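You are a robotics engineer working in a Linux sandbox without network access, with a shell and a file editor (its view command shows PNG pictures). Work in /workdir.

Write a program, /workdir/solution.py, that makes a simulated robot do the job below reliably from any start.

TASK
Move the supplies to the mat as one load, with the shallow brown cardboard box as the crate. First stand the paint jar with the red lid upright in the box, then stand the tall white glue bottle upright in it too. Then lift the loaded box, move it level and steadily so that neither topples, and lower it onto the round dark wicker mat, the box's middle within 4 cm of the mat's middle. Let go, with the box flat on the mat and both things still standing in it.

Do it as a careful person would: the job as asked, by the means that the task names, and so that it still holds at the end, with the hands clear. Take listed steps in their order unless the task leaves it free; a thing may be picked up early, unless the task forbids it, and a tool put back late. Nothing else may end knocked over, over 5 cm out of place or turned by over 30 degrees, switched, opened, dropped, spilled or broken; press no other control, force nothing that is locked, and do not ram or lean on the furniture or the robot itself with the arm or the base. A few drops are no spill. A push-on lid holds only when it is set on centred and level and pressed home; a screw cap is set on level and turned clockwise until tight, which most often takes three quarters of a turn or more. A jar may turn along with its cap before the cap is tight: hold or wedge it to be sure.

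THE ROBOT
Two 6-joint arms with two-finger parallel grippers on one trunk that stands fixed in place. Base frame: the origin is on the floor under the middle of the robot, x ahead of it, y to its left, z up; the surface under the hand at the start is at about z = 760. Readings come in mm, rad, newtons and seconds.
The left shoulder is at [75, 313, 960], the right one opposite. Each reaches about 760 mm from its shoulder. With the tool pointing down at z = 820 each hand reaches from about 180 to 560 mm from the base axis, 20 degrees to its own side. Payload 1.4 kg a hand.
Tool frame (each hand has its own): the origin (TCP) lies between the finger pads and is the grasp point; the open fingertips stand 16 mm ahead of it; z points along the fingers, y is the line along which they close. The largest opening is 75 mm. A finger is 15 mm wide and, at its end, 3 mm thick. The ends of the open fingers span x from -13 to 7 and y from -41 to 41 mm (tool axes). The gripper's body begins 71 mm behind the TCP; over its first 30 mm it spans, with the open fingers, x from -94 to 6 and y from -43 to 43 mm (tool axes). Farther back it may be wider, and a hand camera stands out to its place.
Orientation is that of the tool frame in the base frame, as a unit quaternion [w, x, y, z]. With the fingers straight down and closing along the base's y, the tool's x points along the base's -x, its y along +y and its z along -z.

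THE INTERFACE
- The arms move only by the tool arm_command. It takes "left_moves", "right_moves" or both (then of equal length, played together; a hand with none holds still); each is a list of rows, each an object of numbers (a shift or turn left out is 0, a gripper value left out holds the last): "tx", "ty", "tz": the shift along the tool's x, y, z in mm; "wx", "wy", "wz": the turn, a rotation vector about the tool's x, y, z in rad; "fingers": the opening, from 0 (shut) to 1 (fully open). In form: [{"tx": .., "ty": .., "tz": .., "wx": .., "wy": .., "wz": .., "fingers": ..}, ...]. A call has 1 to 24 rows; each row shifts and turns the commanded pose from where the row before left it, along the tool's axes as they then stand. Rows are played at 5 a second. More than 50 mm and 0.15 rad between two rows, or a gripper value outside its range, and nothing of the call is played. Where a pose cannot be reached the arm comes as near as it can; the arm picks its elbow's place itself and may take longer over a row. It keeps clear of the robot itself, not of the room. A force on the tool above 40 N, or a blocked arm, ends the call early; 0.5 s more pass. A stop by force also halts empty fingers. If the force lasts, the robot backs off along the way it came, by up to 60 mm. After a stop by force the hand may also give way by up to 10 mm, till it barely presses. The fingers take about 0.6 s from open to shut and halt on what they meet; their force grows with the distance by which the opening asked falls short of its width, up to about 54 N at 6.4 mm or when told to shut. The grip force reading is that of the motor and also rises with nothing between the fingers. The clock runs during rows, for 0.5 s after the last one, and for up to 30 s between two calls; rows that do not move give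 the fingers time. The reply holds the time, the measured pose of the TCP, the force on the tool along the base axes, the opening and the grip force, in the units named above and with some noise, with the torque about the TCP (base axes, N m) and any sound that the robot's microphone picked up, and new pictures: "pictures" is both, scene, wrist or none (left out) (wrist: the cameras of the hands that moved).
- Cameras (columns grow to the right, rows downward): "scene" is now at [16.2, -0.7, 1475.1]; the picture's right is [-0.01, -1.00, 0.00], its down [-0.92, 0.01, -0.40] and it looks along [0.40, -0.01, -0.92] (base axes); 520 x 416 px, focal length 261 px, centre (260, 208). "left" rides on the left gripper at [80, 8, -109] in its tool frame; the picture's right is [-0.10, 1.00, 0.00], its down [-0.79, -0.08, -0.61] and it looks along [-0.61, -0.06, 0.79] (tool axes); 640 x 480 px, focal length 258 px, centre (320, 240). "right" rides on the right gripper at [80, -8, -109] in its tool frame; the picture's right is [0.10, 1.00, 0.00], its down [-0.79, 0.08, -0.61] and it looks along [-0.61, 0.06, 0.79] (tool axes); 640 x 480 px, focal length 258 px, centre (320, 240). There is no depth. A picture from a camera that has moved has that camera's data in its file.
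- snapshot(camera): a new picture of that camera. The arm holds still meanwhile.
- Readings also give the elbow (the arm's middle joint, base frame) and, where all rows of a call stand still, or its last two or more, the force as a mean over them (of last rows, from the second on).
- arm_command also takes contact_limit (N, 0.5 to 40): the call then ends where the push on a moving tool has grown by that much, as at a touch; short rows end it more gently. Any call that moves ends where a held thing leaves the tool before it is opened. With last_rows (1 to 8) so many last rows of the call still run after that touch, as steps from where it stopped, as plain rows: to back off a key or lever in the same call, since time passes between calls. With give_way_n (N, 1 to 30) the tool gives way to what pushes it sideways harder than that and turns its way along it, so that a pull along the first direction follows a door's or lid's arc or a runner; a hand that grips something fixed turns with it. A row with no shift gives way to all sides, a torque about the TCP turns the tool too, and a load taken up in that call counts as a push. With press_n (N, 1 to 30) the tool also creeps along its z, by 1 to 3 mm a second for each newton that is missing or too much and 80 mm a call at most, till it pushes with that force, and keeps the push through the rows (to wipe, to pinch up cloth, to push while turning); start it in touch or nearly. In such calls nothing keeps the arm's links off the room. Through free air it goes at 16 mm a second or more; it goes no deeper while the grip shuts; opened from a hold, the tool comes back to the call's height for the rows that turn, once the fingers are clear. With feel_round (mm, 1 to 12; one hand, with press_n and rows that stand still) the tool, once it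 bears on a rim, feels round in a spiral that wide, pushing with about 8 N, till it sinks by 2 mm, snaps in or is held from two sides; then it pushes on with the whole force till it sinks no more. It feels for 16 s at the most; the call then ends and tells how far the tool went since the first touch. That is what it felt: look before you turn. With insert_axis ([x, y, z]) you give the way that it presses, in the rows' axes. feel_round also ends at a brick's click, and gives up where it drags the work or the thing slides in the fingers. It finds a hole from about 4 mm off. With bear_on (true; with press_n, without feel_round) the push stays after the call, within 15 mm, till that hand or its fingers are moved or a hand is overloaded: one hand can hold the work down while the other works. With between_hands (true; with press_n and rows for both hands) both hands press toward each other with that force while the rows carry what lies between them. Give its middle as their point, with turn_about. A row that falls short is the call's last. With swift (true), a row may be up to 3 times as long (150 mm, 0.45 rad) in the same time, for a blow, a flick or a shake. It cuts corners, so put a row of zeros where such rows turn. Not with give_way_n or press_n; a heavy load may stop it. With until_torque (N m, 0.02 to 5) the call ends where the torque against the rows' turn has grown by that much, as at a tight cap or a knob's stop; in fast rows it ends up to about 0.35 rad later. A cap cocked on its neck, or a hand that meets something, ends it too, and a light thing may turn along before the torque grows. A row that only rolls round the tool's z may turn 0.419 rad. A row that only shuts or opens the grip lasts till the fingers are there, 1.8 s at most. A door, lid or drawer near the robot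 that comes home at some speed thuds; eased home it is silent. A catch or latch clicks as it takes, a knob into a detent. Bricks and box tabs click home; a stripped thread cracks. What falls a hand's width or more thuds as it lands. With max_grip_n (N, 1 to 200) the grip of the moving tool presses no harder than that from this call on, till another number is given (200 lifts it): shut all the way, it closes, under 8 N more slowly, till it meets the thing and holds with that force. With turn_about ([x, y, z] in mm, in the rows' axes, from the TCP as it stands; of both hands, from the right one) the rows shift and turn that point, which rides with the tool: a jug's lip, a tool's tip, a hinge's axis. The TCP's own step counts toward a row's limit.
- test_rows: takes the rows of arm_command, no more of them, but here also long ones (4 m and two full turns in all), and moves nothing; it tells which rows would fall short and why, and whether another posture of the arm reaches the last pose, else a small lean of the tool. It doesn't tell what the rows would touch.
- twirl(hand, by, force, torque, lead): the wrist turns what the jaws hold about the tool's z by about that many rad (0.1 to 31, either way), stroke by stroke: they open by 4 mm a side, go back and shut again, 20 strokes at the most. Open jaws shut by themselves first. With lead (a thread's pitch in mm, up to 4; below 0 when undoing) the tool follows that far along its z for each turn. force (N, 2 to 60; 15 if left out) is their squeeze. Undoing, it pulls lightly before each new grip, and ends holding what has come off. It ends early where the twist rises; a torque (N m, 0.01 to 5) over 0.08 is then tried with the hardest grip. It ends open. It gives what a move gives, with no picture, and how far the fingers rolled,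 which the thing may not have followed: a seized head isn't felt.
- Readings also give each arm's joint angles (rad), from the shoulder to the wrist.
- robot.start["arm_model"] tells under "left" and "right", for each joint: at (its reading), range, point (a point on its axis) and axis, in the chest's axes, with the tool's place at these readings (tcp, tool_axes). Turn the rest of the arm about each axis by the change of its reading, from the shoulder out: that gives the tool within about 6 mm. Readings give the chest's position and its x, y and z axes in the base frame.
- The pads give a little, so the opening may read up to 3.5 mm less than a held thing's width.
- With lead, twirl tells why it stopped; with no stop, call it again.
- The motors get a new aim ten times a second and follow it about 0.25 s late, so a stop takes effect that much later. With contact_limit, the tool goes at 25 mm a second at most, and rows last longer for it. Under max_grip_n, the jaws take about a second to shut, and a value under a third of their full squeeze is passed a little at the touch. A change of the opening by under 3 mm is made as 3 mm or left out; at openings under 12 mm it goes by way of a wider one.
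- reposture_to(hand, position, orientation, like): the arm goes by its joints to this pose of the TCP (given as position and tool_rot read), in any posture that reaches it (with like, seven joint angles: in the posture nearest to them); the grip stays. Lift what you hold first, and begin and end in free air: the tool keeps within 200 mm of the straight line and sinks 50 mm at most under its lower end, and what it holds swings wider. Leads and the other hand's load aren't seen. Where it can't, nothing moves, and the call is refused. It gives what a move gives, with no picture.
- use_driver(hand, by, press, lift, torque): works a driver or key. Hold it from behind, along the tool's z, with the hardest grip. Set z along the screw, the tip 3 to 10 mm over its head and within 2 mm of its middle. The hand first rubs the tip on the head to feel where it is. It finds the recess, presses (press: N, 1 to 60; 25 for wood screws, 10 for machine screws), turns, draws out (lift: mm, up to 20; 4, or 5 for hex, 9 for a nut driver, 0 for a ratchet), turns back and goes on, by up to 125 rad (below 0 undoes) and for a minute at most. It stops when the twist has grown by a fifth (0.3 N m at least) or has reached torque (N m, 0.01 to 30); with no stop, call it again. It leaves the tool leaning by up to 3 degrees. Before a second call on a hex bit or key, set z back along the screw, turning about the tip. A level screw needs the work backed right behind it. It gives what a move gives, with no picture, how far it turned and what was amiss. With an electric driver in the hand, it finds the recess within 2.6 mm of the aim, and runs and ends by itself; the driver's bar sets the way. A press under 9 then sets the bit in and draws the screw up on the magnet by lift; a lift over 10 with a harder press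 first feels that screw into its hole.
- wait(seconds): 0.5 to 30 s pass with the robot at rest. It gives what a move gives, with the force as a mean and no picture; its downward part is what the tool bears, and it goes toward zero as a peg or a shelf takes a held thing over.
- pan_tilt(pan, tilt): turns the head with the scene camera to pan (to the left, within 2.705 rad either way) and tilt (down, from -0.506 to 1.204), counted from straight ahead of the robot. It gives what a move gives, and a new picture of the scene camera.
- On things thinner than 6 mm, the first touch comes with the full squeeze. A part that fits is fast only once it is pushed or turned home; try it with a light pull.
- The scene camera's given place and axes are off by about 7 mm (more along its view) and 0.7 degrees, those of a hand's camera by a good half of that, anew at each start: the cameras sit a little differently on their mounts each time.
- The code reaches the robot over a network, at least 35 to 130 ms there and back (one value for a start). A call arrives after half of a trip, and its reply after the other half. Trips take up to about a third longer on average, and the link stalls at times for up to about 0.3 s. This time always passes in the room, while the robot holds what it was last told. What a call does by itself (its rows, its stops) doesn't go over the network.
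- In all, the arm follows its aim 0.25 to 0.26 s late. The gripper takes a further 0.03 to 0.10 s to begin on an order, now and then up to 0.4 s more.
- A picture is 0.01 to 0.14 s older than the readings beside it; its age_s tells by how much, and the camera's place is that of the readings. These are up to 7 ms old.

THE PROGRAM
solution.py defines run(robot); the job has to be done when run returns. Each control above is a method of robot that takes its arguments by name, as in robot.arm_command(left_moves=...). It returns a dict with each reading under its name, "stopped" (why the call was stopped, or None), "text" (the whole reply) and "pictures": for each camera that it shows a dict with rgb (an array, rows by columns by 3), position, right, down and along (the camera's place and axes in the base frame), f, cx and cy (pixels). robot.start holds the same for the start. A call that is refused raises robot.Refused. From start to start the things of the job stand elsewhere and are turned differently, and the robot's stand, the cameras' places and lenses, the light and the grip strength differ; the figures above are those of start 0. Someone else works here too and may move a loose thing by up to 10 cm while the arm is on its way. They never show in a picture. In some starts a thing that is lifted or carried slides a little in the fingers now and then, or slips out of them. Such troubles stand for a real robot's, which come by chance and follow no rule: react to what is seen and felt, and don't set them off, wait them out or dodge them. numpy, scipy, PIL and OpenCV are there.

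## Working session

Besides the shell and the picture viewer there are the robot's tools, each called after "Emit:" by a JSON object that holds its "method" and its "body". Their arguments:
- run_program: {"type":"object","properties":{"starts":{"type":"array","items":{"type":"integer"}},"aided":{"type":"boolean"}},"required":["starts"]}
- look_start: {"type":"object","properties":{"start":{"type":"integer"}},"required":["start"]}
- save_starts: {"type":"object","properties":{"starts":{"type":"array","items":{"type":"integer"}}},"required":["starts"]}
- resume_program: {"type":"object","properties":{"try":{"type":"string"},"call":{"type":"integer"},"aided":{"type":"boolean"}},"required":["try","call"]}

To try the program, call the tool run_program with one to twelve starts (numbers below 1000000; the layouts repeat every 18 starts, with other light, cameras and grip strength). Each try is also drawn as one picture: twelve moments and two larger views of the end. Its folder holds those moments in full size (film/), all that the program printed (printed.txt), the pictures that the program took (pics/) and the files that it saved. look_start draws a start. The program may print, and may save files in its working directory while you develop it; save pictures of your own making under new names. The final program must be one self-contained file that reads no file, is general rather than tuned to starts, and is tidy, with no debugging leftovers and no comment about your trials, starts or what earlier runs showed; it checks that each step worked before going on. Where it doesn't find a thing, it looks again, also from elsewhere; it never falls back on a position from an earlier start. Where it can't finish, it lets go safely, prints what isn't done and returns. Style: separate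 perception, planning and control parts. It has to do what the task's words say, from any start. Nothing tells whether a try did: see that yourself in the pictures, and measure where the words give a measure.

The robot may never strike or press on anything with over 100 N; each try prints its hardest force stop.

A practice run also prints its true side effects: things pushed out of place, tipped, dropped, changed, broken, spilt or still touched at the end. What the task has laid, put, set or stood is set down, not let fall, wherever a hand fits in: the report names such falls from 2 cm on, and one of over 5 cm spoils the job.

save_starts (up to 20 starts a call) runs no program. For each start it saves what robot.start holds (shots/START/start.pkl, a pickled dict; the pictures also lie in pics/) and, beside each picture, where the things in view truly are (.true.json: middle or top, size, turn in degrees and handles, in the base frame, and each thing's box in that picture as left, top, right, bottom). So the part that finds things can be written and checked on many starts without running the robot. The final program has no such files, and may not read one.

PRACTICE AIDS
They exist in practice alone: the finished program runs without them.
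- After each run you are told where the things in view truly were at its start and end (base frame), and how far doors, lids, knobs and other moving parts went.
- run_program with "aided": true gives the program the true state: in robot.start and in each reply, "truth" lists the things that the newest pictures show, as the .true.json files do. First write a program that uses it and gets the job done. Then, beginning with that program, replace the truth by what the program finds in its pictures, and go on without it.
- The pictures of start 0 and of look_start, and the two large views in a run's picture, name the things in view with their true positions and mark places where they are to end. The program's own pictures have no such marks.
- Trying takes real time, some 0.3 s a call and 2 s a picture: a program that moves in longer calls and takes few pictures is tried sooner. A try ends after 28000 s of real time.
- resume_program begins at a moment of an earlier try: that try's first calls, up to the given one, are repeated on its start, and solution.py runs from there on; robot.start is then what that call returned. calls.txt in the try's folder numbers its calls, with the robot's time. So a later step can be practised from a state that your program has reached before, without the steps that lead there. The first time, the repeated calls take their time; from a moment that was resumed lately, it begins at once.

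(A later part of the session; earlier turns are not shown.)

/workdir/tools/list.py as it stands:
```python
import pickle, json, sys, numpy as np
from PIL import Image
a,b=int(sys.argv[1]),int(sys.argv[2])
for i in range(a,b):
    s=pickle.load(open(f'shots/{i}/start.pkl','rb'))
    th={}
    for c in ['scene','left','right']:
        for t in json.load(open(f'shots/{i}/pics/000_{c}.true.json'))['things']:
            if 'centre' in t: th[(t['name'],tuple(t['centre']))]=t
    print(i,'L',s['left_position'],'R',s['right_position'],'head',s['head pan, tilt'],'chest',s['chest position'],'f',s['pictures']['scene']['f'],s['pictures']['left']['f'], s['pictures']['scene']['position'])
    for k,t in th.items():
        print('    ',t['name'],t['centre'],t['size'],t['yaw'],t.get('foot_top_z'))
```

```bash
cd /workdir; cat src/b_perception.py; cat tools/kin.py; cat tools/base_dev.py
```

```text
# ======================================================================================
# Perception
# ======================================================================================

def ramp(value, zero, one):
    return np.clip((value - zero) / (one - zero), 0, 1)


def sample(image, pixels):
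    flat = np.clip(pixels, -1e4, 1e4).astype(np.float32)
    return cv2.remap(image, flat[..., 0], flat[..., 1], cv2.INTER_LINEAR,
                     borderMode=cv2.BORDER_REPLICATE)


class View:
    """One picture: its camera, and for each tell-tale colour how well every pixel shows it."""

    def __init__(self, picture):
        u, _, vt = np.linalg.svd(np.array([picture[k] for k in ("right", "down", "along")]).T)
        self.camera = make_pose(picture["position"], u @ vt)
        self.focal = picture["f"]
        self.centre = np.array([picture["cx"], picture["cy"]]) - 0.5
        self.size = np.array(picture["rgb"].shape[1::-1])
        self.colour = self._balanced(picture["rgb"].astype(np.float32))
        self.shows = self._classified(self.colour)
        self.gripper = np.zeros(self.size[::-1], np.uint8)

    @staticmethod
    def _balanced(rgb):
        """The picture relative to its own white, taken from the brighter grey pixels."""
        pixels = rgb[::3, ::3].reshape(-1, 3) + 1
        grey = pixels[(pixels.max(1) < 251) & (pixels.min(1) > 0.72 * pixels.max(1))]
        grey = grey if len(grey) > 100 else pixels
        white = np.median(grey[grey.sum(1) >= np.median(grey.sum(1))], axis=0)
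        return (cv2.GaussianBlur(rgb, (0, 0), 0.7) + 3) / (white + 3)

    @staticmethod
    def _classified(colour):
        def ratios(image):
            red, green, blue = np.moveaxis(np.log(image), 2, 0)
            return red - green, green - blue, image.mean(2)

        rg, gb, light = ratios(colour)
        soft_rg, soft_gb, soft_light = ratios(cv2.GaussianBlur(colour, (0, 0), 2))
        lit = ramp(light, 0.06, 0.1)
        return {
            "card": (ramp(gb, 0.18, 0.3) * ramp(rg, 0.08, 0.15) * ramp(rg - gb, 0.2, 0.05)
                     * ramp(light, 0.1, 0.16)),
            "red": ramp(rg - np.abs(gb), 0.15, 0.4) * lit,
            "purple": ramp(-gb, 0.2, 0.45) * ramp(rg, 0.05, 0.2) * lit,
            "wicker": (ramp(light, 0.75, 0.55) * ramp(soft_light, 0.1, 0.15)
                       * ramp(soft_rg, 0.03, 0.08) * ramp(soft_rg, 0.4, 0.3)
                       * ramp(np.abs(soft_gb), 0.22, 0.15)),
            "dark": -np.log(light + 0.05),
        }

    def project(self, points):
        """The pixels of points in the base frame, and their depths."""
        local = transform(inverse(self.camera), points)
        depth = local[..., 2]
        return local[..., :2] / np.maximum(depth, 1)[..., None] * self.focal + self.centre, depth

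    def contains(self, pixels, margin=4):
        return ((pixels > margin) & (pixels < self.size - 1 - margin)).all(-1)

    def paint(self, mask, corners):
        """Mark in the mask what a convex solid covers, with a small border."""
        pixels, depth = self.project(corners)
        if (depth > 10).sum() >= 3:
            hull = cv2.convexHull(np.clip(pixels[depth > 10], -5e3, 5e3).astype(np.int32))
            cv2.fillConvexPoly(mask, hull, 1)
            cv2.polylines(mask, [hull], True, 1, 5)

    def outline(self, corners, gap=4.0):
        """Points along the silhouette of a convex solid, and its outward normals there."""
        pixels, depth = self.project(corners)
        ahead = np.flatnonzero(depth > 10)
        if len(ahead) < 3:
            return np.zeros((0, 3)), np.zeros((0, 2))
        first = ahead[cv2.convexHull(pixels[ahead].astype(np.float32), returnPoints=False)[:, 0]]
        second = np.roll(first, -1)
        along = pixels[second] - pixels[first]
        length = np.linalg.norm(along, axis=1) + 1e-9
        normals = np.c_[along[:, 1], -along[:, 0]] / length[:, None]
        normals *= np.sign(((pixels[first] - pixels[first].mean(0)) * normals).sum())
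        travelled = np.r_[0, np.cumsum(length)]
        marks = np.arange(gap / 2, travelled[-1], gap)
        side = np.searchsorted(travelled, marks) - 1
        share = (marks - travelled[side]) / length[side]
        a, b = first[side], second[side]
        share = (share * depth[a] / (share * depth[a] + (1 - share) * depth[b]))[:, None]
        return corners[a] * (1 - share) + corners[b] * share, normals[side]

    def edges(self, colour, pixels, normals, reach):
        """Where the colour ends near each pixel, sought along its normal, and if it does."""
        def line(middle, offsets):
            return middle[:, None] + offsets[None, :, None] * normals[:, None]

        offsets = np.arange(-reach - 4, reach + 5.0)
        shown = sample(self.shows[colour], line(pixels, offsets))
        drop = (shown[:, :-8] + shown[:, 1:-7] + shown[:, 2:-6]
                - shown[:, 6:-2] - shown[:, 7:-1] - shown[:, 8:]) / 3
        drop += 0.1 * (shown[:, 3:-5] - shown[:, 5:-3])
        offsets = offsets[4:-4]
        best = np.argmax(drop * (1 - 0.3 * np.abs(offsets) / reach), axis=1)
        rough = pixels + offsets[best, None] * normals

        fine = np.arange(-3, 3.01, 0.5)
        profile = sample(self.colour, line(rough, fine))
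        change = np.einsum("ijk,ik->ij", np.diff(profile, axis=1), profile[:, -1] - profile[:, 0])
        weight = np.maximum(change, 0) ** 3 + 1e-12
        shift = weight @ (fine[1:] + fine[:-1]) / 2 / weight.sum(1)
        return rough + shift[:, None] * normals, drop[np.arange(len(best)), best] > 0.5


@dataclass
class Body:
    """A shape to be fitted in a picture, starting from where it is believed to be."""
    shape: Shape
    pose: np.ndarray
    doubt: np.ndarray          # how far its shift and turn may be off
    rides: bool = False        # it moves with the camera
    hidden_by: list = field(default_factory=list)
    visible: int = 0           # points of its outline that are in view
    matched: int = 0           # those that lie on an edge of its colour

    @property
    def found(self):
        return self.visible >= 8 and self.matched >= 0.5 * self.visible


def doubt(across, up=0.0, tilt=0.0, yaw=0.0):
    return np.array([across, across, up, tilt, tilt, yaw], float)


def trace(view, body, reach):
    """Pair points of a body's outline with edges in the picture."""
    hidden = view.gripper.copy()
    for other in body.hidden_by:
        view.paint(hidden, transform(other.pose, other.shape.solid))
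    body.visible = 0
    pairs = []
    for colour, corners, roughness in body.shape.parts:
        points, normals = view.outline(transform(body.pose, corners))
        pixels, depth = view.project(points)
        clear = view.contains(pixels)
        if clear.any():
            clear &= sample(hidden, pixels[None])[0] == 0
        if not clear.any():
            continue
        body.visible += int(clear.sum())
        edge, good = view.edges(colour, pixels[clear], normals[clear], reach)
        good &= view.contains(edge) & (sample(hidden, edge[None])[0] == 0)
        slack = np.hypot(1, roughness * view.focal / depth[clear])
        local = transform(inverse(body.pose), points[clear])
        pairs.append(np.c_[local, normals[clear], edge, slack][good])
    return np.vstack(pairs + [np.zeros((0, 8))])


def misfit(view, body, pairs):
    """How far each traced point lies from its edge, and how that changes as it moves."""
    points, normals, slack = transform(body.pose, pairs[:, :3]), pairs[:, 3:5], pairs[:, 7]
    pixels, depth = view.project(points)
    error = ((pixels - pairs[:, 5:7]) * normals).sum(1) / slack
    slope = np.c_[view.focal * normals, -((pixels - view.centre) * normals).sum(1)]
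    return points, error, slope @ view.camera[:3, :3].T / (np.maximum(depth, 1) * slack)[:, None]


def align(view, camera_doubt, bodies, reaches):
    """Move the camera and the bodies, within their doubts, until outlines and edges agree."""
    spread = np.concatenate([camera_doubt] + [body.doubt for body in bodies])
    camera, poses = view.camera, [body.pose for body in bodies]
    state = np.zeros(len(spread))
    for reach in reaches:
        traces = [trace(view, body, reach) for body in bodies]
        for turn in range(4):
            scale = max(reach / (3 + 1.2 * turn), 0.6)
            normal, pull = np.eye(len(state)), state.copy()
            for index, (body, pairs) in enumerate(zip(bodies, traces), 1):
                points, error, slope = misfit(view, body, pairs)
                rows = np.zeros((len(error), len(state)))
                rows[:, 6 * index:6 * index + 6] = np.c_[
                    slope, np.cross(points - body.pose[:3, 3], slope)]
                if not body.rides:
                    rows[:, :6] = -np.c_[slope, np.cross(points - view.camera[:3, 3], slope)]
                rows *= spread
                weight = 1 / (1 + (error / scale) ** 2) / (2 * scale) ** 2
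                normal += rows.T @ (rows * weight[:, None])
                pull += rows.T @ (weight * error)
                body.matched = int((np.abs(error) < 1.5).sum())
            state -= np.linalg.solve(normal, pull)
            steps = (state * spread).reshape(-1, 6)
            view.camera = nudged(camera, steps[0])
            for body, pose, step in zip(bodies, poses, steps[1:]):
                body.pose = nudged(pose, step)
                if body.rides:
                    body.pose = view.camera @ inverse(camera) @ body.pose


def search(view, shape, xs, ys, z):
    """The upright pose within the x and y ranges at which a shape shows best, and how well."""
    places = grid(np.arange(*xs, shape.pitch), np.arange(*ys, shape.pitch), [z])
    shows = view.shows[shape.parts[0][0]] * (view.gripper == 0)
    shows = cv2.GaussianBlur(shows.astype(np.float32), (0, 0), 0.8)

    def probe(points, yaw):
        pixels, depth = view.project(places[:, None] + points @ rotation([0, 0, yaw]).T)
        column, row = np.moveaxis(np.clip(np.rint(pixels), 0, view.size - 1).astype(int), 2, 0)
        return shows[row, column] * (view.contains(pixels, 0) & (depth > 10))

    best, best_score = None, -1.0
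    for yaw in shape.yaws:
        around = np.minimum(probe(shape.low, yaw), probe(shape.high, yaw))
        score = probe(shape.inside, yaw).mean(1) - around.mean(1)
        if score.max() > best_score:
            best, best_score = upright(places[score.argmax()], yaw), float(score.max())
    return best, best_score


def fit_fingers(view, tool, opening, across):
    """The true pose of the tool relative to its camera, from the fingers' silhouettes."""
    fingers = finger_corners(opening)
    parts = [("dark", corners[span], 0.1) for corners in fingers
             for span in (slice(0, 5), slice(3, 8))]
    body = Body(Shape(parts, np.vstack(fingers)), tool, doubt(across, across), rides=True)
    align(view, doubt(0), [body], (18, 10, 5, 3, 3))
    return body.pose if body.matched >= 90 else None


def mask_gripper(view, tool, opening):
    for corners in finger_corners(opening) + [grid((-94, 8), (-46, 46), (-62, -100))]:
        view.paint(view.gripper, transform(tool, corners))
import numpy as np, pickle
from scipy.spatial.transform import Rotation as Rot
from scipy.optimize import least_squares
J=[0,1,3,4,5,6]
class Arm:
    def __init__(s,start,side):
        m=start['arm_model'][side]
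        s.at=np.array(m['at'])[J]; s.rng=np.array(m['range'])[J]
        C=np.array(start['chest axes']).T; c=np.array(start['chest position'])
        s.pt=np.array(m['point'])[J]@C.T+c; s.ax=np.array(m['axis'])[J]@C.T
        s.ax/=np.linalg.norm(s.ax,axis=1)[:,None]
        s.tcp=C@np.array(m['tcp'])+c; s.R=C@np.array(m['tool_axes']).T
    def fk(s,q,full=False):
        R=np.eye(3); t=np.zeros(3); P=[];A=[]
        for i in range(6):
            P.append(R@s.pt[i]+t);A.append(R@s.ax[i])
            r=Rot.from_rotvec(s.ax[i]*(q[i]-s.at[i])).as_matrix()
            t=t+R@(s.pt[i]-r@s.pt[i]); R=R@r
        if full: return R@s.tcp+t,R@s.R,np.array(P),np.array(A)
        return R@s.tcp+t,R@s.R
    def ik(s,p,R,q0=None):
        q=s.at.copy() if q0 is None else q0.copy()
        for it in range(60):
            pp,RR,P,A=s.fk(q,True)
            e=np.r_[p-pp,200*Rot.from_matrix(R@RR.T).as_rotvec()]
            if np.linalg.norm(e)<0.05: break
            Jm=np.vstack([np.cross(A,pp-P).T,200*A.T])
            dq=np.linalg.solve(Jm.T@Jm+25*np.eye(6),Jm.T@e)
            dq*=min(1,0.4/np.abs(dq).max())
            q=np.clip(q+dq,s.rng[:,0],s.rng[:,1])
        return q,np.linalg.norm(e)
DOWN=np.diag([-1.,1,-1])
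def tool(yaw,tilt,roll=0):
    return Rot.from_euler('ZYX',[yaw,-tilt,roll],degrees=True).as_matrix()@DOWN
import numpy as np, pickle, time
from scipy.spatial.transform import Rotation as Rot
np.set_printoptions(precision=1,suppress=True,linewidth=160)
DOWN=np.diag([-1.,1,-1])
def tool(yaw,tilt,roll=0):
    return Rot.from_euler('ZYX',[yaw,-tilt,roll],degrees=True).as_matrix()@DOWN
def q2R(q): return Rot.from_quat([q[1],q[2],q[3],q[0]]).as_matrix()
LOG=[]
class Hand:
    def __init__(s,robot,side):
        s.r=robot;s.side=side;s.last=robot.start
        s.p=np.array(robot.start[side+'_position']);s.R=q2R(robot.start[side+'_tool_rot'])
    def meas(s): return np.array(s.last[s.side+'_position']),q2R(s.last[s.side+'_tool_rot'])
    def rows(s,p,R,step=30,rstep=0.12,hold=0,fingers=None):
        p=np.array(p,float)
        w=Rot.from_matrix(s.R.T@R).as_rotvec()
        n=max(1,int(np.ceil(max(np.linalg.norm(p-s.p)/step,np.linalg.norm(w)/rstep))))
        d=(p-s.p)/n; out=[]
        for i in range(n):
            t=s.R.T@d; r=dict(tx=t[0],ty=t[1],tz=t[2],wx=w[0]/n,wy=w[1]/n,wz=w[2]/n)
            r={k:float(v) for k,v in r.items()}
            if fingers is not None: r['fingers']=fingers
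            out.append(r); s.p=s.p+d; s.R=s.R@Rot.from_rotvec(w/n).as_matrix()
        return out+[{'tx':0.}]*hold
    def play(s,rows,tag='',**k):
        for i in range(0,len(rows),24):
            kk=dict(k)
            if i+24<len(rows): kk.pop('pictures',None)
            s.last=s.r.arm_command(**{s.side+'_moves':rows[i:i+24]},**kk)
            if s.last['stopped']: break
        s.report(tag); return s.last
    def report(s,tag):
        p,R=s.meas(); L=s.last
        LOG.append((tag,s.side,s.p.copy(),s.R.copy(),L))
        print(tag,s.side,'t',L['time_s'],'cmd',s.p,'meas-cmd',p-s.p,'rot',np.degrees(Rot.from_matrix(R@s.R.T).as_rotvec()),'F',L[s.side+'_force'],'T',L[s.side+'_ft_torque'],'w',L[s.side+'_width'],L[s.side+'_gripper_force'],L['stopped'])
    def go(s,p,R=None,tag='',step=30,rstep=0.12,hold=0,fingers=None,**k):
        return s.play(s.rows(p,s.R if R is None else R,step,rstep,hold,fingers),tag,**k)
def thing(st,name):
    for t in st['truth']:
        if t['name']==name and 'centre' in t: return t
def dump(): pickle.dump(LOG,open('log.pkl','wb'))
def sync(h):
    h.p,h.R=h.meas()
def goto(h,p,R=None,tag='',n=1,**k):
    R=h.meas()[1] if R is None else R
    for i in range(n):
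        sync(h); kk=dict(k)
        if i<n-1: kk.pop('pictures',None)
        r=h.go(p,R,tag,**kk)
        for l in r['text'].split('\n'):
            if not l.startswith(('left_','right_','chest','time','head','left joints','right joints')): print('   !',l)
    return r
def show(r,names=('barn red paint jar','glue bottle','gift box')):
    for t in r.get('truth',[]):
        if t['name'] in names and 'centre' in t: print('      ',t['name'],t['centre'],'yaw',t['yaw'],'tilt',t['tilt'],t['foot_top_z'])
```

```bash
cd /workdir; cat solution.py; cat tools/t_search.py; cat runs/003_start1/printed.txt | cut -c1-260; cat tools/stiff.py
```

```text
import numpy as np, pickle, time
from scipy.spatial.transform import Rotation as Rot
np.set_printoptions(precision=1,suppress=True,linewidth=160)
DOWN=np.diag([-1.,1,-1])
def tool(yaw,tilt,roll=0):
    return Rot.from_euler('ZYX',[yaw,-tilt,roll],degrees=True).as_matrix()@DOWN
def q2R(q): return Rot.from_quat([q[1],q[2],q[3],q[0]]).as_matrix()
LOG=[]
class Hand:
    def __init__(s,robot,side):
        s.r=robot;s.side=side;s.last=robot.start
        s.p=np.array(robot.start[side+'_position']);s.R=q2R(robot.start[side+'_tool_rot'])
    def meas(s): return np.array(s.last[s.side+'_position']),q2R(s.last[s.side+'_tool_rot'])
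    def rows(s,p,R,step=30,rstep=0.12,hold=0,fingers=None):
        p=np.array(p,float)
        w=Rot.from_matrix(s.R.T@R).as_rotvec()
        n=max(1,int(np.ceil(max(np.linalg.norm(p-s.p)/step,np.linalg.norm(w)/rstep))))
        d=(p-s.p)/n; out=[]
        for i in range(n):
            t=s.R.T@d; r=dict(tx=t[0],ty=t[1],tz=t[2],wx=w[0]/n,wy=w[1]/n,wz=w[2]/n)
            r={k:float(v) for k,v in r.items()}
            if fingers is not None: r['fingers']=fingers
            out.append(r); s.p=s.p+d; s.R=s.R@Rot.from_rotvec(w/n).as_matrix()
        return out+[{'tx':0.}]*hold
    def play(s,rows,tag='',**k):
        for i in range(0,len(rows),24):
            kk=dict(k)
            if i+24<len(rows): kk.pop('pictures',None)
            s.last=s.r.arm_command(**{s.side+'_moves':rows[i:i+24]},**kk)
            if s.last['stopped']: break
        s.report(tag); return s.last
    def report(s,tag):
        p,R=s.meas(); L=s.last
        LOG.append((tag,s.side,s.p.copy(),s.R.copy(),L))
        print(tag,s.side,'t',L['time_s'],'cmd',s.p,'meas-cmd',p-s.p,'rot',np.degrees(Rot.from_matrix(R@s.R.T).as_rotvec()),'F',L[s.side+'_force'],'T',L[s.side+'_ft_torque'],'w',L[s.side+'_width'],L[s.side+'_gripper_force'],L['stopped'])
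    def go(s,p,R=None,tag='',step=30,rstep=0.12,hold=0,fingers=None,**k):
        return s.play(s.rows(p,s.R if R is None else R,step,rstep,hold,fingers),tag,**k)
def thing(st,name):
    for t in st['truth']:
        if t['name']==name and 'centre' in t: return t
def dump(): pickle.dump(LOG,open('log.pkl','wb'))
def sync(h):
    h.p,h.R=h.meas()
def goto(h,p,R=None,tag='',n=1,**k):
    R=h.meas()[1] if R is None else R
    for i in range(n):
        sync(h); kk=dict(k)
        if i<n-1: kk.pop('pictures',None)
        r=h.go(p,R,tag,**kk)
        for l in r['text'].split('\n'):
            if not l.startswith(('left_','right_','chest','time','head','left joints','right joints')): print('   !',l)
    return r
def show(r,names=('barn red paint jar','glue bottle','gift box')):
    for t in r.get('truth',[]):
        if t['name'] in names and 'centre' in t: print('      ',t['name'],t['centre'],'yaw',t['yaw'],'tilt',t['tilt'],t['foot_top_z'])
def run(robot):
    st=robot.start
    LOG.append(('start','',0,0,st))
    L=Hand(robot,'left');R=Hand(robot,'right')
    L.go([L.p[0],L.p[1],1030],tool(0,30),tag='up')
    R.go([R.p[0],R.p[1],1000],tool(0,20),tag='up')
    R.go([330,-400,1000],tool(-20,20),tag='park')
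    R.go([200,-580,1000],tool(-60,20),tag='park')
    L.go([330,450,1030],tool(30,30),tag='park')
    L.go([200,600,1030],tool(60,30),tag='park')
    r=robot.pan_tilt(pan=0,tilt=1.0); LOG.append(('scene','',0,0,r))
    jar=np.array(thing(r,'barn red paint jar')['centre']); bot=np.array(thing(r,'glue bottle')['centre']); box=np.array(thing(r,'gift box')['centre'])
    L.go([330,450,1030],tool(30,30),tag='via')
    for p,T in [([400,300,1030],tool(0,20)),([400,250,1030],tool(-30,25)),([bot[0]-30,bot[1]+20,1000],tool(-30,35)),([450,250,1000],tool(-70,40)),([jar[0],jar[1],1000],tool(-20,20)),([box[0],box[1]+40,1000],tool(-30,25)),([box[0],box[1],1000],tool(-80,40)),([box[0],box[1],900],tool(-30,30)),([box[0],box[1],1000],tool(0,40))]:
        L.go(p,T,tag='view',pictures='wrist')
    L.go([330,450,1030],tool(30,30),tag='park')
    L.go([200,600,1030],tool(60,30),tag='park')
    R.go([330,-400,1000],tool(-20,20),tag='via')
    for p,T in [([400,-250,1000],tool(20,15)),([box[0]-20,box[1]-100,1000],tool(0,30)),([box[0]-20,box[1]-100,1000],tool(30,20)),([box[0]-20,box[1]-85,900],tool(0,25)),([box[0],box[1]-85,850],tool(0,25)),([box[0]+50,box[1]-395,850],tool(0,25))]:
        R.go(p,T,tag='view',pictures='wrist')
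    R.go(R.p+[0,0,20],tag='shut',fingers=0,hold=4,pictures='wrist')
    dump()
import sys,pickle,time,glob
exec(open('src/a_head.py').read()+open('src/b_perception.py').read())
np.set_printoptions(precision=1,suppress=True,linewidth=180,sign=' ')
N={'box':'gift box','mat':'wicker mat','jar':'barn red paint jar','bottle':'glue bottle'}
for s in [0,2,3,5,10,11]:
    L=pickle.load(open(f'runs/004_start{s}/log.pkl','rb'))
    r=[t[4] for t in L if t[0]=='scene'][0]; th={t['name']:t for t in r['truth'] if 'centre' in t}
    t0=time.time(); v=View(r['pictures']['scene']); B={}; out=''
    for n in N:
        p,sc=search(v,SHAPES[n],(200,750),(-600,600),TABLE_Z); B[n]=Body(SHAPES[n],p,doubt(15,0,0,5*DEG*(n=='box'))); out+=f' {n} {sc:.2f}'
    align(v,doubt(7,9,.7*DEG,.7*DEG),list(B.values()),(6,4,3,3))
    print(s,out,'%.1fs'%(time.time()-t0),[(n,(b.pose[:2,3]-th[N[n]]['centre'][:2]).round(),b.matched,b.visible) for n,b in B.items()],'%.1f'%(heading(B['box'].pose)/DEG-th['gift box']['yaw']))
    for side in('left','right'):
        X=[]
        for t in L:
            r=t[4]
            if side in r.get('pictures',{}) and t[0]!='shut':
                q=r[side+'_tool_rot']; T=make_pose(r[side+'_position'],Rotation.from_quat(q,scalar_first=True).as_matrix())
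                v=View(r['pictures'][side]); p=fit_fingers(v,T,r[side+'_width'],4)
                X.append((inverse(T)@p)[:3,3] if p is not None else [np.nan]*3)
        X=np.array(X); print('    ',side,'first',X[0],'med',np.nanmedian(X,0),'sd',np.nanstd(X[1:],0),'fails',np.isnan(X[:,0]).sum())
up left t 1.2 cmd [ 319.3  232.9 1006.1] meas-cmd [-0.6  0.2 -0.1] rot [-0.3  0.3 -0.2] F [5.1, 0.4, 2.8] T [-0.07, 0.11, -0.06] w 75.0 0.2 None
park right t 4.9 cmd [ 200. -560.  980.] meas-cmd [-1.3  4.9  1. ] rot [0.2 0.4 0. ] F [-1.8, 6.1, -3.2] T [-0.08, 0.06, 0.02] w 75.0 0.1 None
park left t 7.9 cmd [ 200.  560. 1010.] meas-cmd [-1.8 -3.3  0.7] rot [ 0.4 -0.4 -0.1] F [-2.1, -6.0, -4.1] T [0.09, 0.01, -0.03] w 75.0 0.0 None
over left t 12.6 cmd [ 482.  238. 1000.] meas-cmd [1.6 8.  3.1] rot [-0.1 -0.2  0.9] F [-9.8, -0.3, -5.9] T [-0.03, -0.07, 0.06] w 75.0 0.0 None
pre left t 14.1 cmd [502. 238. 865.] meas-cmd [ 4.1 -1.5  3.6] rot [ 0.  -0.4  0.1] F [-1.6, 1.0, 2.0] T [0.04, 0.1, 0.0] w 75.0 0.0 None
pre left t 14.9 cmd [502. 238. 865.] meas-cmd [-1.8 -0.3 -3.1] rot [ 0.1  0.5 -0.2] F [1.8, -0.1, 1.6] T [0.06, 0.04, 0.06] w 75.0 0.1 None
at left t 16.3 cmd [502. 238. 812.] meas-cmd [-0.4  0.1  3.3] rot [ 0.  -0.3 -0. ] F [-3.5, 0.5, 1.8] T [0.0, 0.04, 0.08] w 75.0 0.1 None
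grip left t 18.3 cmd [502. 238. 812.] meas-cmd [-0.6 -0.7  2.6] rot [-0.1 -0.3 -0.3] F [-0.3, -0.6, 2.1] T [0.02, 0.05, 0.03] w 58.5 29.5 None
       barn red paint jar [503.0, 240.0, 794.0] yaw 69.0 tilt 0 [760.0, 828.0]
       glue bottle [375.0, 310.0, 847.0] yaw -82.0 tilt 0 [760.0, 935.0]
       gift box [490.0, 60.0, 790.0] yaw 0.0 tilt 0 [760.0, 820.0]
lift left t 20.1 cmd [502. 238. 900.] meas-cmd [ -6.4  -0.1 -20.2] rot [ 0.5  2.8 -0.2] F [-0.8, 0.1, -4.0] T [-0.02, -0.07, -0.01] w 58.5 29.7 None
       barn red paint jar [496.0, 241.0, 859.0] yaw 69.0 tilt 3 [822.0, 895.0]
       glue bottle [375.0, 310.0, 847.0] yaw -82.0 tilt 0 [760.0, 935.0]
       gift box [490.0, 60.0, 790.0] yaw 0.0 tilt 0 [760.0, 820.0]
over box left t 22.9 cmd [430.  50. 900.] meas-cmd [1.3 2.7 9.4] rot [ 0.  -1.3 -0. ] F [-7.6, 6.6, -3.7] T [-0.13, -0.01, -0.08] w 58.5 29.6 None
over box left t 23.7 cmd [430.  50. 900.] meas-cmd [1.1 1.2 1.7] rot [ 0.  -0.6 -0. ] F [-7.3, 5.0, -2.1] T [0.03, -0.06, -0.04] w 58.5 30.0 None
       barn red paint jar [436.0, 62.0, 880.0] yaw 69.0 tilt 2 [845.0, 916.0]
       glue bottle [375.0, 310.0, 847.0] yaw -82.0 tilt 0 [760.0, 935.0]
       gift box [490.0, 60.0, 790.0] yaw 0.0 tilt 0 [760.0, 820.0]
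low left t 25.3 cmd [430.  50. 830.] meas-cmd [ 3.5 -2.4  3. ] rot [-0.1 -0.3  0.1] F [2.4, -1.9, 0.3] T [0.07, 0.08, -0.03] w 58.5 29.6 None
       barn red paint jar [439.0, 59.0, 812.0] yaw 69.0 tilt 2 [776.0, 847.0]
       glue bottle [375.0, 310.0, 847.0] yaw -82.0 tilt 0 [760.0, 935.0]
       gift box [490.0, 60.0, 790.0] yaw 0.0 tilt 0 [760.0, 820.0]
touch left t 26.6 cmd [430.  50. 800.] meas-cmd [ 1.4 -0.9 20. ] rot [0.4 0.3 0. ] F [0.0, 1.4, -0.4] T [-0.03, -0.03, 0.01] w 58.5 29.4 stopped in row 4 (left hand): the force on the tool changed by as much as was asked; the commanded pose now lies on the row
   ! stopped in row 4 (left hand): the force on the tool changed by as much as was asked; the commanded pose now lies on the row's line, as far along as the tool got
       barn red paint jar [436.0, 60.0, 799.0] yaw 69.0 tilt 2 [764.0, 834.0]
       glue bottle [375.0, 310.0, 847.0] yaw -82.0 tilt 0 [760.0, 935.0]
       gift box [490.0, 60.0, 790.0] yaw 0.0 tilt 0 [760.0, 820.0]
open left t 28.0 cmd [430.  50. 800.] meas-cmd [ 1.4 -0.9 20.1] rot [0.5 0.2 0. ] F [0.7, 0.9, -0.2] T [-0.03, 0.05, -0.01] w 75.0 0.0 None
       barn red paint jar [436.0, 62.0, 798.0] yaw 70.0 tilt 0 [764.0, 832.0]
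       glue bottle [375.0, 310.0, 847.0] yaw -82.0 tilt 0 [760.0, 935.0]
       gift box [490.0, 60.0, 790.0] yaw 0.0 tilt 0 [760.0, 820.0]
up left t 30.4 cmd [ 430.   50. 1000.] meas-cmd [-0.3  1.7  7.9] rot [-0.4 -0.9  0. ] F [1.5, -0.9, 1.4] T [0.05, -0.03, -0.03] w 75.0 0.0 None
       barn red paint jar [436.0, 62.0, 798.0] yaw 70.0 tilt 0 [764.0, 832.0]
       glue bottle [375.0, 310.0, 847.0] yaw -82.0 tilt 0 [760.0, 935.0]
       gift box [490.0, 60.0, 790.0] yaw 0.0 tilt 0 [760.0, 820.0]
over left t 33.0 cmd [345. 310. 990.] meas-cmd [ 0.7 -2.6 -3.5] rot [ 0.4  1.3 -0. ] F [1.0, -1.6, -1.0] T [0.04, 0.02, 0.07] w 75.0 0.0 None
pre left t 34.0 cmd [355. 310. 950.] meas-cmd [1.2 0.8 4.6] rot [-0.1 -0.9 -0.3] F [0.4, -1.8, 1.6] T [0.02, 0.1, 0.09] w 75.0 0.1 None
pre left t 34.7 cmd [355. 310. 950.] meas-cmd [-0.2  0.8 -0.4] rot [-0.2 -0.4  0.1] F [0.8, -0.1, 1.0] T [-0.01, 0.06, 0.0] w 75.0 0.0 None
at left t 36.1 cmd [375. 310. 897.] meas-cmd [-1.4  0.2  0.5] rot [-0.2  0.1  0.1] F [1.4, 1.2, 2.5] T [0.0, 0.09, -0.01] w 75.0 0.1 None
at left t 36.9 cmd [375. 310. 897.] meas-cmd [-0.8 -1.2 -1.7] rot [ 0.2  0.3 -0. ] F [-1.7, -0.2, 3.0] T [-0.04, 0.08, -0.02] w 75.0 0.1 None
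grip left t 39.3 cmd [375. 310. 897.] meas-cmd [ 8.2 -0.7  9.2] rot [ 0.4 -2.7 -0. ] F [-2.2, -0.4, 6.2] T [-0.07, 0.1, 0.0] w 29.1 40.4 None
       barn red paint jar [436.0, 62.0, 798.0] yaw 70.0 tilt 0 [764.0, 832.0]
       glue bottle [387.0, 309.0, 848.0] yaw -69.0 tilt 3 [759.0, 937.0]
       gift box [490.0, 60.0, 790.0] yaw 0.0 tilt 0 [760.0, 820.0]
lift left t 41.0 cmd [375. 310. 990.] meas-cmd [ -8.1  -0.7 -23.4] rot [-0.1  4.8  0. ] F [-2.4, -0.6, -5.4] T [-0.04, -0.13, 0.03] w 29.1 40.0 None
       barn red paint jar [436.0, 62.0, 798.0] yaw 70.0 tilt 0 [764.0, 832.0]
       glue bottle [363.0, 307.0, 909.0] yaw -70.0 tilt 10 [817.0, 1000.0]
       gift box [490.0, 60.0, 790.0] yaw 0.0 tilt 0 [760.0, 820.0]
over box left t 44.5 cmd [520.  90. 990.] meas-cmd [0.6 2.5 6.9] rot [ 0.3 -0.1 -0.2] F [-11.4, 6.1, -9.0] T [-0.08, -0.1, -0.09] w 29.0 39.6 None
over box left t 45.2 cmd [520.  90. 990.] meas-cmd [ 0.3  2.  -8.3] rot [0.6 1.1 0.2] F [7.4, -3.7, 0.0] T [-0.01, 0.03, -0.02] w 29.0 39.8 None
       barn red paint jar [436.0, 62.0, 798.0] yaw 70.0 tilt 0 [764.0, 832.0]
       glue bottle [522.0, 101.0, 921.0] yaw -73.0 tilt 5 [830.0, 1011.0]
       gift box [490.0, 60.0, 790.0] yaw 0.0 tilt 0 [760.0, 820.0]
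low left t 46.8 cmd [520.  90. 915.] meas-cmd [-0.8 -0.3 -1.5] rot [0.3 0.4 0.1] F [9.4, -3.6, 0.3] T [0.0, 0.09, -0.04] w 29.0 38.9 None
       barn red paint jar [436.0, 62.0, 798.0] yaw 70.0 tilt 0 [764.0, 832.0]
       glue bottle [523.0, 98.0, 853.0] yaw -73.0 tilt 4 [763.0, 943.0]
       gift box [490.0, 60.0, 790.0] yaw 0.0 tilt 0 [760.0, 820.0]
touch left t 47.9 cmd [520.  90. 880.] meas-cmd [-1.8  1.1 31.8] rot [0.3 0.7 0.1] F [-2.8, 2.4, -2.1] T [-0.08, -0.05, -0.01] w 29.0 39.6 stopped in row 3 (left hand): the force on the tool changed by as much as was asked; the commanded pose now lies on the r
   ! stopped in row 3 (left hand): the force on the tool changed by as much as was asked; the commanded pose now lies on the row's line, as far along as the tool got
       barn red paint jar [436.0, 62.0, 798.0] yaw 70.0 tilt 0 [764.0, 832.0]
       glue bottle [521.0, 99.0, 853.0] yaw -73.0 tilt 4 [763.0, 943.0]
       gift box [490.0, 60.0, 790.0] yaw 0.0 tilt 0 [760.0, 820.0]
open left t 49.3 cmd [520.  90. 880.] meas-cmd [-0.9  0.3 33.8] rot [0.2 0.5 0.1] F [2.1, -1.5, -0.1] T [0.04, 0.04, 0.03] w 74.6 0.1 None
       barn red paint jar [436.0, 62.0, 798.0] yaw 70.0 tilt 0 [764.0, 832.0]
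       glue bottle [515.0, 102.0, 851.0] yaw -73.0 tilt 0 [764.0, 939.0]
       gift box [490.0, 60.0, 790.0] yaw 0.0 tilt 0 [760.0, 820.0]
up left t 50.9 cmd [490.  90. 990.] meas-cmd [  0.2  -0.1 -11.1] rot [ 0.6  1.3 -0.2] F [-1.6, 1.5, -4.5] T [-0.04, -0.06, -0.04] w 74.6 0.0 None
       barn red paint jar [436.0, 62.0, 798.0] yaw 70.0 tilt 0 [764.0, 832.0]
       glue bottle [515.0, 102.0, 851.0] yaw -73.0 tilt 0 [764.0, 939.0]
       gift box [490.0, 60.0, 790.0] yaw 0.0 tilt 0 [760.0, 820.0]
park left t 55.4 cmd [ 200.  560. 1010.] meas-cmd [-0.9 -1.7 -1.5] rot [-0.2 -1.3  0.1] F [-2.2, -6.2, -4.7] T [0.05, 0.01, 0.06] w 74.6 0.0 None
over right t 59.7 cmd [460.  -53.5 950. ] meas-cmd [-1.1 -1.9  0.8] rot [ 0.3 -0.2 -0.5] F [-7.3, -7.0, -3.4] T [0.11, -0.03, 0.04] w 75.0 0.1 None
pre right t 61.1 cmd [475.  -23.5 860. ] meas-cmd [ 2.3 -0.3  5.1] rot [ 0.  -0.1  0.4] F [0.1, -2.5, 1.8] T [-0.01, 0.08, 0.08] w 38.0 0.0 None
pre right t 61.9 cmd [475.  -23.5 860. ] meas-cmd [ 1.4  0.1 -0.1] rot [ 0.  -0.1  0.4] F [2.7, 0.1, 2.1] T [-0.07, 0.12, 0.08] w 38.0 0.1 None
at right t 63.5 cmd [490.  -23.5 795. ] meas-cmd [-2.8  3.   0.6] rot [-0.2 -0.3 -0.2] F [-0.8, 0.5, 2.3] T [0.02, 0.08, 0.0] w 38.0 0.1 None
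at right t 64.2 cmd [490.  -23.5 795. ] meas-cmd [ 0.6 -0.9 -0.9] rot [-0.1 -0.3 -0.4] F [-6.9, -3.2, 2.4] T [0.04, -0.07, -0.1] w 38.0 0.1 None
grip right t 66.0 cmd [490.  -23.5 795. ] meas-cmd [ 0.  -1.2 -1.8] rot [ 0.   0.  -0.6] F [1.3, 3.2, 2.0] T [-0.06, 0.15, -0.22] w 2.4 49.9 None
       barn red paint jar [436.0, 58.0, 798.0] yaw 70.0 tilt 0 [764.0, 832.0]
       glue bottle [515.0, 99.0, 851.0] yaw -73.0 tilt 0 [764.0, 939.0]
       gift box [490.0, 56.0, 790.0] yaw 0.0 tilt 0 [760.0, 820.0]
lift right t 67.2 cmd [490.  -23.5 810. ] meas-cmd [  0.5  -2.1 -14.9] rot [-0.2  0.  -0.6] F [-4.0, -1.6, -3.3] T [0.02, -0.22, -0.11] w 2.3 50.2 None
       barn red paint jar [436.0, 57.0, 799.0] yaw 70.0 tilt 0 [764.0, 833.0]
       glue bottle [515.0, 99.0, 852.0] yaw -72.0 tilt 0 [764.0, 940.0]
       gift box [490.0, 56.0, 791.0] yaw 1.0 tilt 0 [760.0, 821.0]
lift right t 68.4 cmd [490.  -23.5 825. ] meas-cmd [ -0.1  -4.6 -24.5] rot [-1.2  0.5 -0.3] F [0.5, 0.4, -4.1] T [-0.01, -0.36, 0.01] w 2.3 49.8 None
       barn red paint jar [435.0, 54.0, 802.0] yaw 71.0 tilt 2 [767.0, 837.0]
       glue bottle [514.0, 98.0, 854.0] yaw -72.0 tilt 2 [765.0, 942.0]
       gift box [488.0, 53.0, 794.0] yaw 1.0 tilt 2 [760.0, 827.0]
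lift right t 69.6 cmd [490.  -23.5 840. ] meas-cmd [ -4.6  -8.7 -31.5] rot [-2.6  1.9 -0.2] F [-5.4, -4.3, -5.7] T [-0.15, -0.3, -0.02] w 2.3 49.5 None
       barn red paint jar [431.0, 50.0, 809.0] yaw 71.0 tilt 4 [773.0, 845.0]
       glue bottle [511.0, 95.0, 858.0] yaw -72.0 tilt 4 [768.0, 947.0]
       gift box [484.0, 48.0, 799.0] yaw 1.0 tilt 4 [760.0, 839.0]
lift right t 70.8 cmd [490.  -23.5 855. ] meas-cmd [ -9.7 -13.6 -37.7] rot [-4.   3.3 -0.2] F [-1.9, -1.3, -7.2] T [-0.25, -0.24, -0.03] w 2.4 50.0 None
       barn red paint jar [425.0, 45.0, 817.0] yaw 71.0 tilt 6 [779.0, 854.0]
       glue bottle [507.0, 92.0, 861.0] yaw -72.0 tilt 6 [771.0, 952.0]
       gift box [478.0, 43.0, 806.0] yaw 1.0 tilt 6 [760.0, 851.0]
lift right t 71.9 cmd [490.  -23.5 870. ] meas-cmd [-10.5 -14.2 -31.4] rot [-4.   3.7  0.2] F [0.3, -0.6, -3.3] T [0.05, -0.03, 0.01] w 7.3 1.3 None
       barn red paint jar [421.0, 47.0, 798.0] yaw 71.0 tilt 0 [764.0, 832.0]
       glue bottle [500.0, 82.0, 853.0] yaw -62.0 tilt 5 [763.0, 943.0]
       gift box [477.0, 40.0, 790.0] yaw 4.0 tilt 0 [760.0, 820.0]
       barn red paint jar [422.0, 48.0, 798.0] yaw 71.0 tilt 0 [764.0, 833.0]
       glue bottle [499.0, 90.0, 852.0] yaw -61.0 tilt 0 [764.0, 939.0]
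       gift box [477.0, 43.0, 790.0] yaw 4.0 tilt 0 [760.0, 821.0]
carry right t 77.3 cmd [ 540.  -333.5  870. ] meas-cmd [-39.8 251.9 -12.3] rot [-1.   1.  -0.2] F [-0.8, -0.5, 0.4] T [-0.03, 0.02, -0.02] w 0.0 38.4 stopped in row 4 (right hand): the held thing left the tool; the commanded pose is now the measured one
       barn red paint jar [428.0, 30.0, 798.0] yaw 73.0 tilt 0 [764.0, 832.0]
       glue bottle [504.0, 78.0, 851.0] yaw -60.0 tilt 0 [764.0, 939.0]
       gift box [483.0, 32.0, 790.0] yaw 6.0 tilt 0 [760.0, 820.0]
lower right t 78.7 cmd [ 540.  -333.5  858. ] meas-cmd [-38.7 252.1  -6. ] rot [-0.7  0.5 -0.4] F [-4.9, -1.8, 0.1] T [0.0, -0.02, -0.05] w 0.0 38.0 None
       barn red paint jar [428.0, 30.0, 798.0] yaw 73.0 tilt 0 [764.0, 832.0]
       glue bottle [504.0, 78.0, 851.0] yaw -60.0 tilt 0 [764.0, 939.0]
       gift box [483.0, 32.0, 790.0] yaw 6.0 tilt 0 [760.0, 820.0]
lower right t 79.9 cmd [ 540.  -333.5  846. ] meas-cmd [-38.7 252.9  -3.4] rot [-0.6  0.3 -0.3] F [-0.6, -0.2, 2.2] T [-0.04, 0.05, 0.01] w 0.0 38.1 None
       barn red paint jar [428.0, 30.0, 798.0] yaw 73.0 tilt 0 [764.0, 832.0]
       glue bottle [504.0, 78.0, 851.0] yaw -60.0 tilt 0 [764.0, 939.0]
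       gift box [483.0, 32.0, 790.0] yaw 6.0 tilt 0 [760.0, 820.0]
lower right t 81.1 cmd [ 540.  -333.5  834. ] meas-cmd [-38.2 252.5  -4.3] rot [-0.6  0.3 -0.3] F [0.9, 0.4, 1.8] T [-0.04, 0.07, -0.02] w 0.0 38.5 None
       barn red paint jar [428.0, 30.0, 798.0] yaw 73.0 tilt 0 [764.0, 832.0]
       glue bottle [504.0, 78.0, 851.0] yaw -60.0 tilt 0 [764.0, 939.0]
       gift box [483.0, 32.0, 790.0] yaw 6.0 tilt 0 [760.0, 820.0]
lower right t 82.2 cmd [ 540.  -333.5  822. ] meas-cmd [-39.2 252.4  -4.4] rot [-0.6  0.3 -0.3] F [-4.5, -2.1, 1.9] T [0.01, 0.0, -0.02] w 0.0 39.0 None
       barn red paint jar [428.0, 30.0, 798.0] yaw 73.0 tilt 0 [764.0, 832.0]
       glue bottle [504.0, 78.0, 851.0] yaw -60.0 tilt 0 [764.0, 939.0]
       gift box [483.0, 32.0, 790.0] yaw 6.0 tilt 0 [760.0, 820.0]
lower right t 83.4 cmd [ 540.  -333.5  810. ] meas-cmd [-38.4 252.7  -4.3] rot [-0.6  0.3 -0.3] F [-0.1, 0.2, 1.7] T [-0.01, 0.04, -0.02] w 0.0 38.4 None
       barn red paint jar [428.0, 30.0, 798.0] yaw 73.0 tilt 0 [764.0, 832.0]
       glue bottle [504.0, 78.0, 851.0] yaw -60.0 tilt 0 [764.0, 939.0]
       gift box [483.0, 32.0, 790.0] yaw 6.0 tilt 0 [760.0, 820.0]
lower right t 84.6 cmd [ 540.  -333.5  798. ] meas-cmd [-39.1 252.6  -4.3] rot [-0.6  0.3 -0.3] F [1.0, 0.7, 1.6] T [-0.04, 0.03, -0.03] w 0.0 38.7 None
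       barn red paint jar [428.0, 30.0, 798.0] yaw 73.0 tilt 0 [764.0, 832.0]
       glue bottle [504.0, 78.0, 851.0] yaw -60.0 tilt 0 [764.0, 939.0]
       gift box [483.0, 32.0, 790.0] yaw 6.0 tilt 0 [760.0, 820.0]
open right t 86.4 cmd [ 540.  -333.5  798. ] meas-cmd [-39.4 252.   -5.2] rot [-0.9  0.3 -0.3] F [-0.5, 0.5, -0.5] T [-0.02, -0.02, -0.05] w 38.0 0.0 None
       barn red paint jar [428.0, 34.0, 798.0] yaw 73.0 tilt 0 [764.0, 832.0]
       glue bottle [504.0, 83.0, 851.0] yaw -59.0 tilt 0 [764.0, 939.0]
       gift box [483.0, 38.0, 790.0] yaw 6.0 tilt 0 [760.0, 820.0]
away right t 88.4 cmd [ 520.  -333.5  898. ] meas-cmd [-40.7 250.4 -20.1] rot [-1.4  1.8 -0.2] F [0.3, -1.2, -2.2] T [0.03, -0.08, 0.05] w 38.0 0.0 None
       barn red paint jar [428.0, 34.0, 798.0] yaw 73.0 tilt 0 [764.0, 832.0]
       glue bottle [504.0, 83.0, 851.0] yaw -59.0 tilt 0 [764.0, 939.0]
       gift box [483.0, 38.0, 790.0] yaw 6.0 tilt 0 [760.0, 820.0]
import sys,pickle; sys.path.insert(0,'tools')
from kin import *
np.set_printoptions(precision=3,suppress=True,linewidth=180,sign=' ')
def q2R(q): return Rot.from_quat([q[1],q[2],q[3],q[0]]).as_matrix()
for s in [0,2,3,5,10,11]:
    L=pickle.load(open(f'runs/004_start{s}/log.pkl','rb')); st=L[0][4]
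    for side in ['left','right']:
        A=Arm(st,side); D=[];T=[];E=[];DQ=[]; prev=np.array(st[side+'_joint angles'])[J]
        for tag,sd,cp,cR,r in L:
            if sd!=side: continue
            q=np.array(r[side+'_joint angles'])[J]
            p,R,P,Ax=A.fk(q,True)
            Jm=np.vstack([np.cross(Ax,p-P).T,Ax.T])
            e=np.r_[cp-r[side+'_position'],Rot.from_matrix(cR@q2R(r[side+'_tool_rot']).T).as_rotvec()]
            E.append(np.linalg.norm(p-r[side+'_position']))
            D.append(np.linalg.solve(Jm,e)); T.append(-Jm.T@np.r_[np.array(r[side+'_force'])/1000,r[side+'_ft_torque']]); DQ.append(q-prev); prev=q
        D=np.array(D);T=np.array(T);DQ=np.array(DQ)
        k=[np.polyfit(D[:,j],T[:,j],1) for j in range(6)]
        print(s,side[0],'fk err %.1f'%max(E),'kp',np.array([a[0] for a in k]).round(1),'off',np.array([a[1] for a in k]).round(2),'fric',np.median(D*np.sign(DQ),0),'mean',D.mean(0))
        if s==2 and side=='left':
            for d,t,dq in zip(D,T,DQ): print('    ',d,t.round(2),dq.round(2))
```

```bash
cd /workdir; python -c "
import pickle,numpy as np
s=pickle.load(open('shots/0/start.pkl','rb'))
print(s.keys())
for k,v in s['arm_model'].items(): print(k,v)
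print(s['text'])
"; python tools/list.py 2>&1 | head -60; cat shots/0/*scene*.true.json | head -c 3000; ls shots/0 shots/0/*
```

```text
dict_keys(['stopped', 'text', 'time_s', 'left_position', 'left_tool_rot', 'left_force', 'left_ft_torque', 'left_width', 'left_gripper_force', 'left_joint angles', 'left_elbow', 'right_position', 'right_tool_rot', 'right_force', 'right_ft_torque', 'right_width', 'right_gripper_force', 'right_joint angles', 'right_elbow', 'chest position', 'chest axes', 'head pan, tilt', 'pictures', 'arm_model'])
left {'at': [-0.70005, 0.07034, 0.0, 1.77517, 1.29085, 1.58092, -0.69743], 'range': [[-2.58309, 3.01942], [-1.53589, 2.05949], [0.0, 0.0], [0.03491, 3.05433], [-1.53589, 1.53589], [0.03491, 3.10669], [-2.05949, 2.05949]], 'point': [[60.0, 300.0, -40.9], [75.3, 312.9, 0.0], [75.3, 312.9, 0.0], [89.5, 324.8, 263.3], [282.3, 487.2, 254.6], [312.8, 513.0, 180.8], [282.5, 487.9, 145.3]], 'axis': [[0.0, 0.0, -1.0], [-0.6443, 0.7648, 0.0], [0.0, 0.0, 0.0], [-0.6443, 0.7648, 0.0], [-0.6443, 0.7648, 0.0], [0.7647, 0.6443, 0.0053], [0.0024, -0.0111, 0.9999]], 'slides': [False, False, False, False, False, False, False], 'tcp': [238.2, 489.2, 14.5], 'tool_axes': [[-1.0, -0.0028, 0.0024], [-0.0028, 0.9999, 0.0111], [-0.0024, 0.0111, -0.9999]]}
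right {'at': [0.58905, 0.35291, 0.0, 1.41948, 1.36293, 1.56539, 0.58678], 'range': [[-2.58309, 3.01942], [-1.53589, 2.05949], [0.0, 0.0], [0.03491, 3.05433], [-1.53589, 1.53589], [0.03491, 3.10669], [-2.05949, 2.05949]], 'point': [[60.0, -300.0, -40.9], [76.6, -288.9, 0.0], [76.6, -288.9, 0.0], [152.5, -238.2, 247.7], [362.1, -98.1, 257.5], [395.3, -76.0, 183.7], [362.5, -97.6, 148.2]], 'axis': [[0.0, 0.0, 1.0], [-0.5555, 0.8315, 0.0], [0.0, 0.0, 0.0], [-0.5555, 0.8315, 0.0], [-0.5555, 0.8315, 0.0], [-0.8315, -0.5555, -0.0062], [0.0021, 0.0079, -1.0]], 'slides': [False, False, False, False, False, False, False], 'tcp': [318.8, -96.7, 17.1], 'tool_axes': [[-1.0, -0.0022, -0.0022], [-0.0023, 1.0, 0.0079], [0.0021, 0.0079, -1.0]]}
time_s: 0.0
left_position: [238.3, 489.2, 974.6]
left_tool_rot: [-0.001, -0.001, 1.0, 0.005]
left_force: [-0.2, -0.4, 0.5]
left_ft_torque: [0.01, 0.02, 0.0]
left_width: 75.0
left_gripper_force: 0.0
left_joint angles: [-0.7, 0.07, 0.0, 1.775, 1.292, 1.581, -0.698]
left_elbow: [90.0, 325.0, 1223.1]
right_position: [318.8, -96.7, 977.0]
right_tool_rot: [0.001, -0.001, 1.0, 0.004]
right_force: [-0.2, -0.9, 1.1]
right_ft_torque: [0.07, -0.02, 0.01]
right_width: 75.0
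right_gripper_force: 0.0
right_joint angles: [0.588, 0.353, 0.0, 1.419, 1.363, 1.566, 0.586]
right_elbow: [152.0, -238.1, 1207.9]
chest position: [-0.1, 0.1, 960.0]
chest axes: [[1.0, -0.0002, 0.0], [0.0002, 1.0, 0.0], [0.0, 0.0, 1.0]]
head pan, tilt: [-0.012, 1.159]
Traceback (most recent call last):
  File "/workdir/tools/list.py", line 3, in <module>
    a,b=int(sys.argv[1]),int(sys.argv[2])
            ~~~~~~~~^^^
IndexError: list index out of range
shots/0/start.pkl

shots/0:
pics
start.pkl

shots/0/pics:
000_left.json
000_left.png
000_left.true.json
000_right.json
000_right.png
000_right.true.json
000_scene.json
000_scene.png
000_scene.true.jsoncat: 'shots/0/*scene*.true.json': No such file or directory
```

View /workdir/runs/003_start1/film.png

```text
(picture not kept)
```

```bash
cd /workdir; ls runs/004_start0/pics | head -8; df -h . | tail -1; python - <<'E'
import json
for t in json.load(open('shots/0/pics/000_scene.true.json')):
    print(t if t['name'] in('barn red paint jar','glue bottle','gift box','wicker mat') else t['name'])
E
cat runs/003_start1/calls.txt | cut -c1-200 | head -5
```

```text
000_left.json
000_left.png
000_right.json
000_right.png
000_scene.json
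000_scene.png
009_scene.json
009_scene.png
/dev/vda        252G  1.7G   80G   3% /
1 1.2 s arm_command
2 4.9 s arm_command
3 7.9 s arm_command
4 9.0 s pan_tilt
5 12.6 s arm_commandTraceback (most recent call last):
  File "<stdin>", line 3, in <module>
TypeError: string indices must be integers, not 'str'
```

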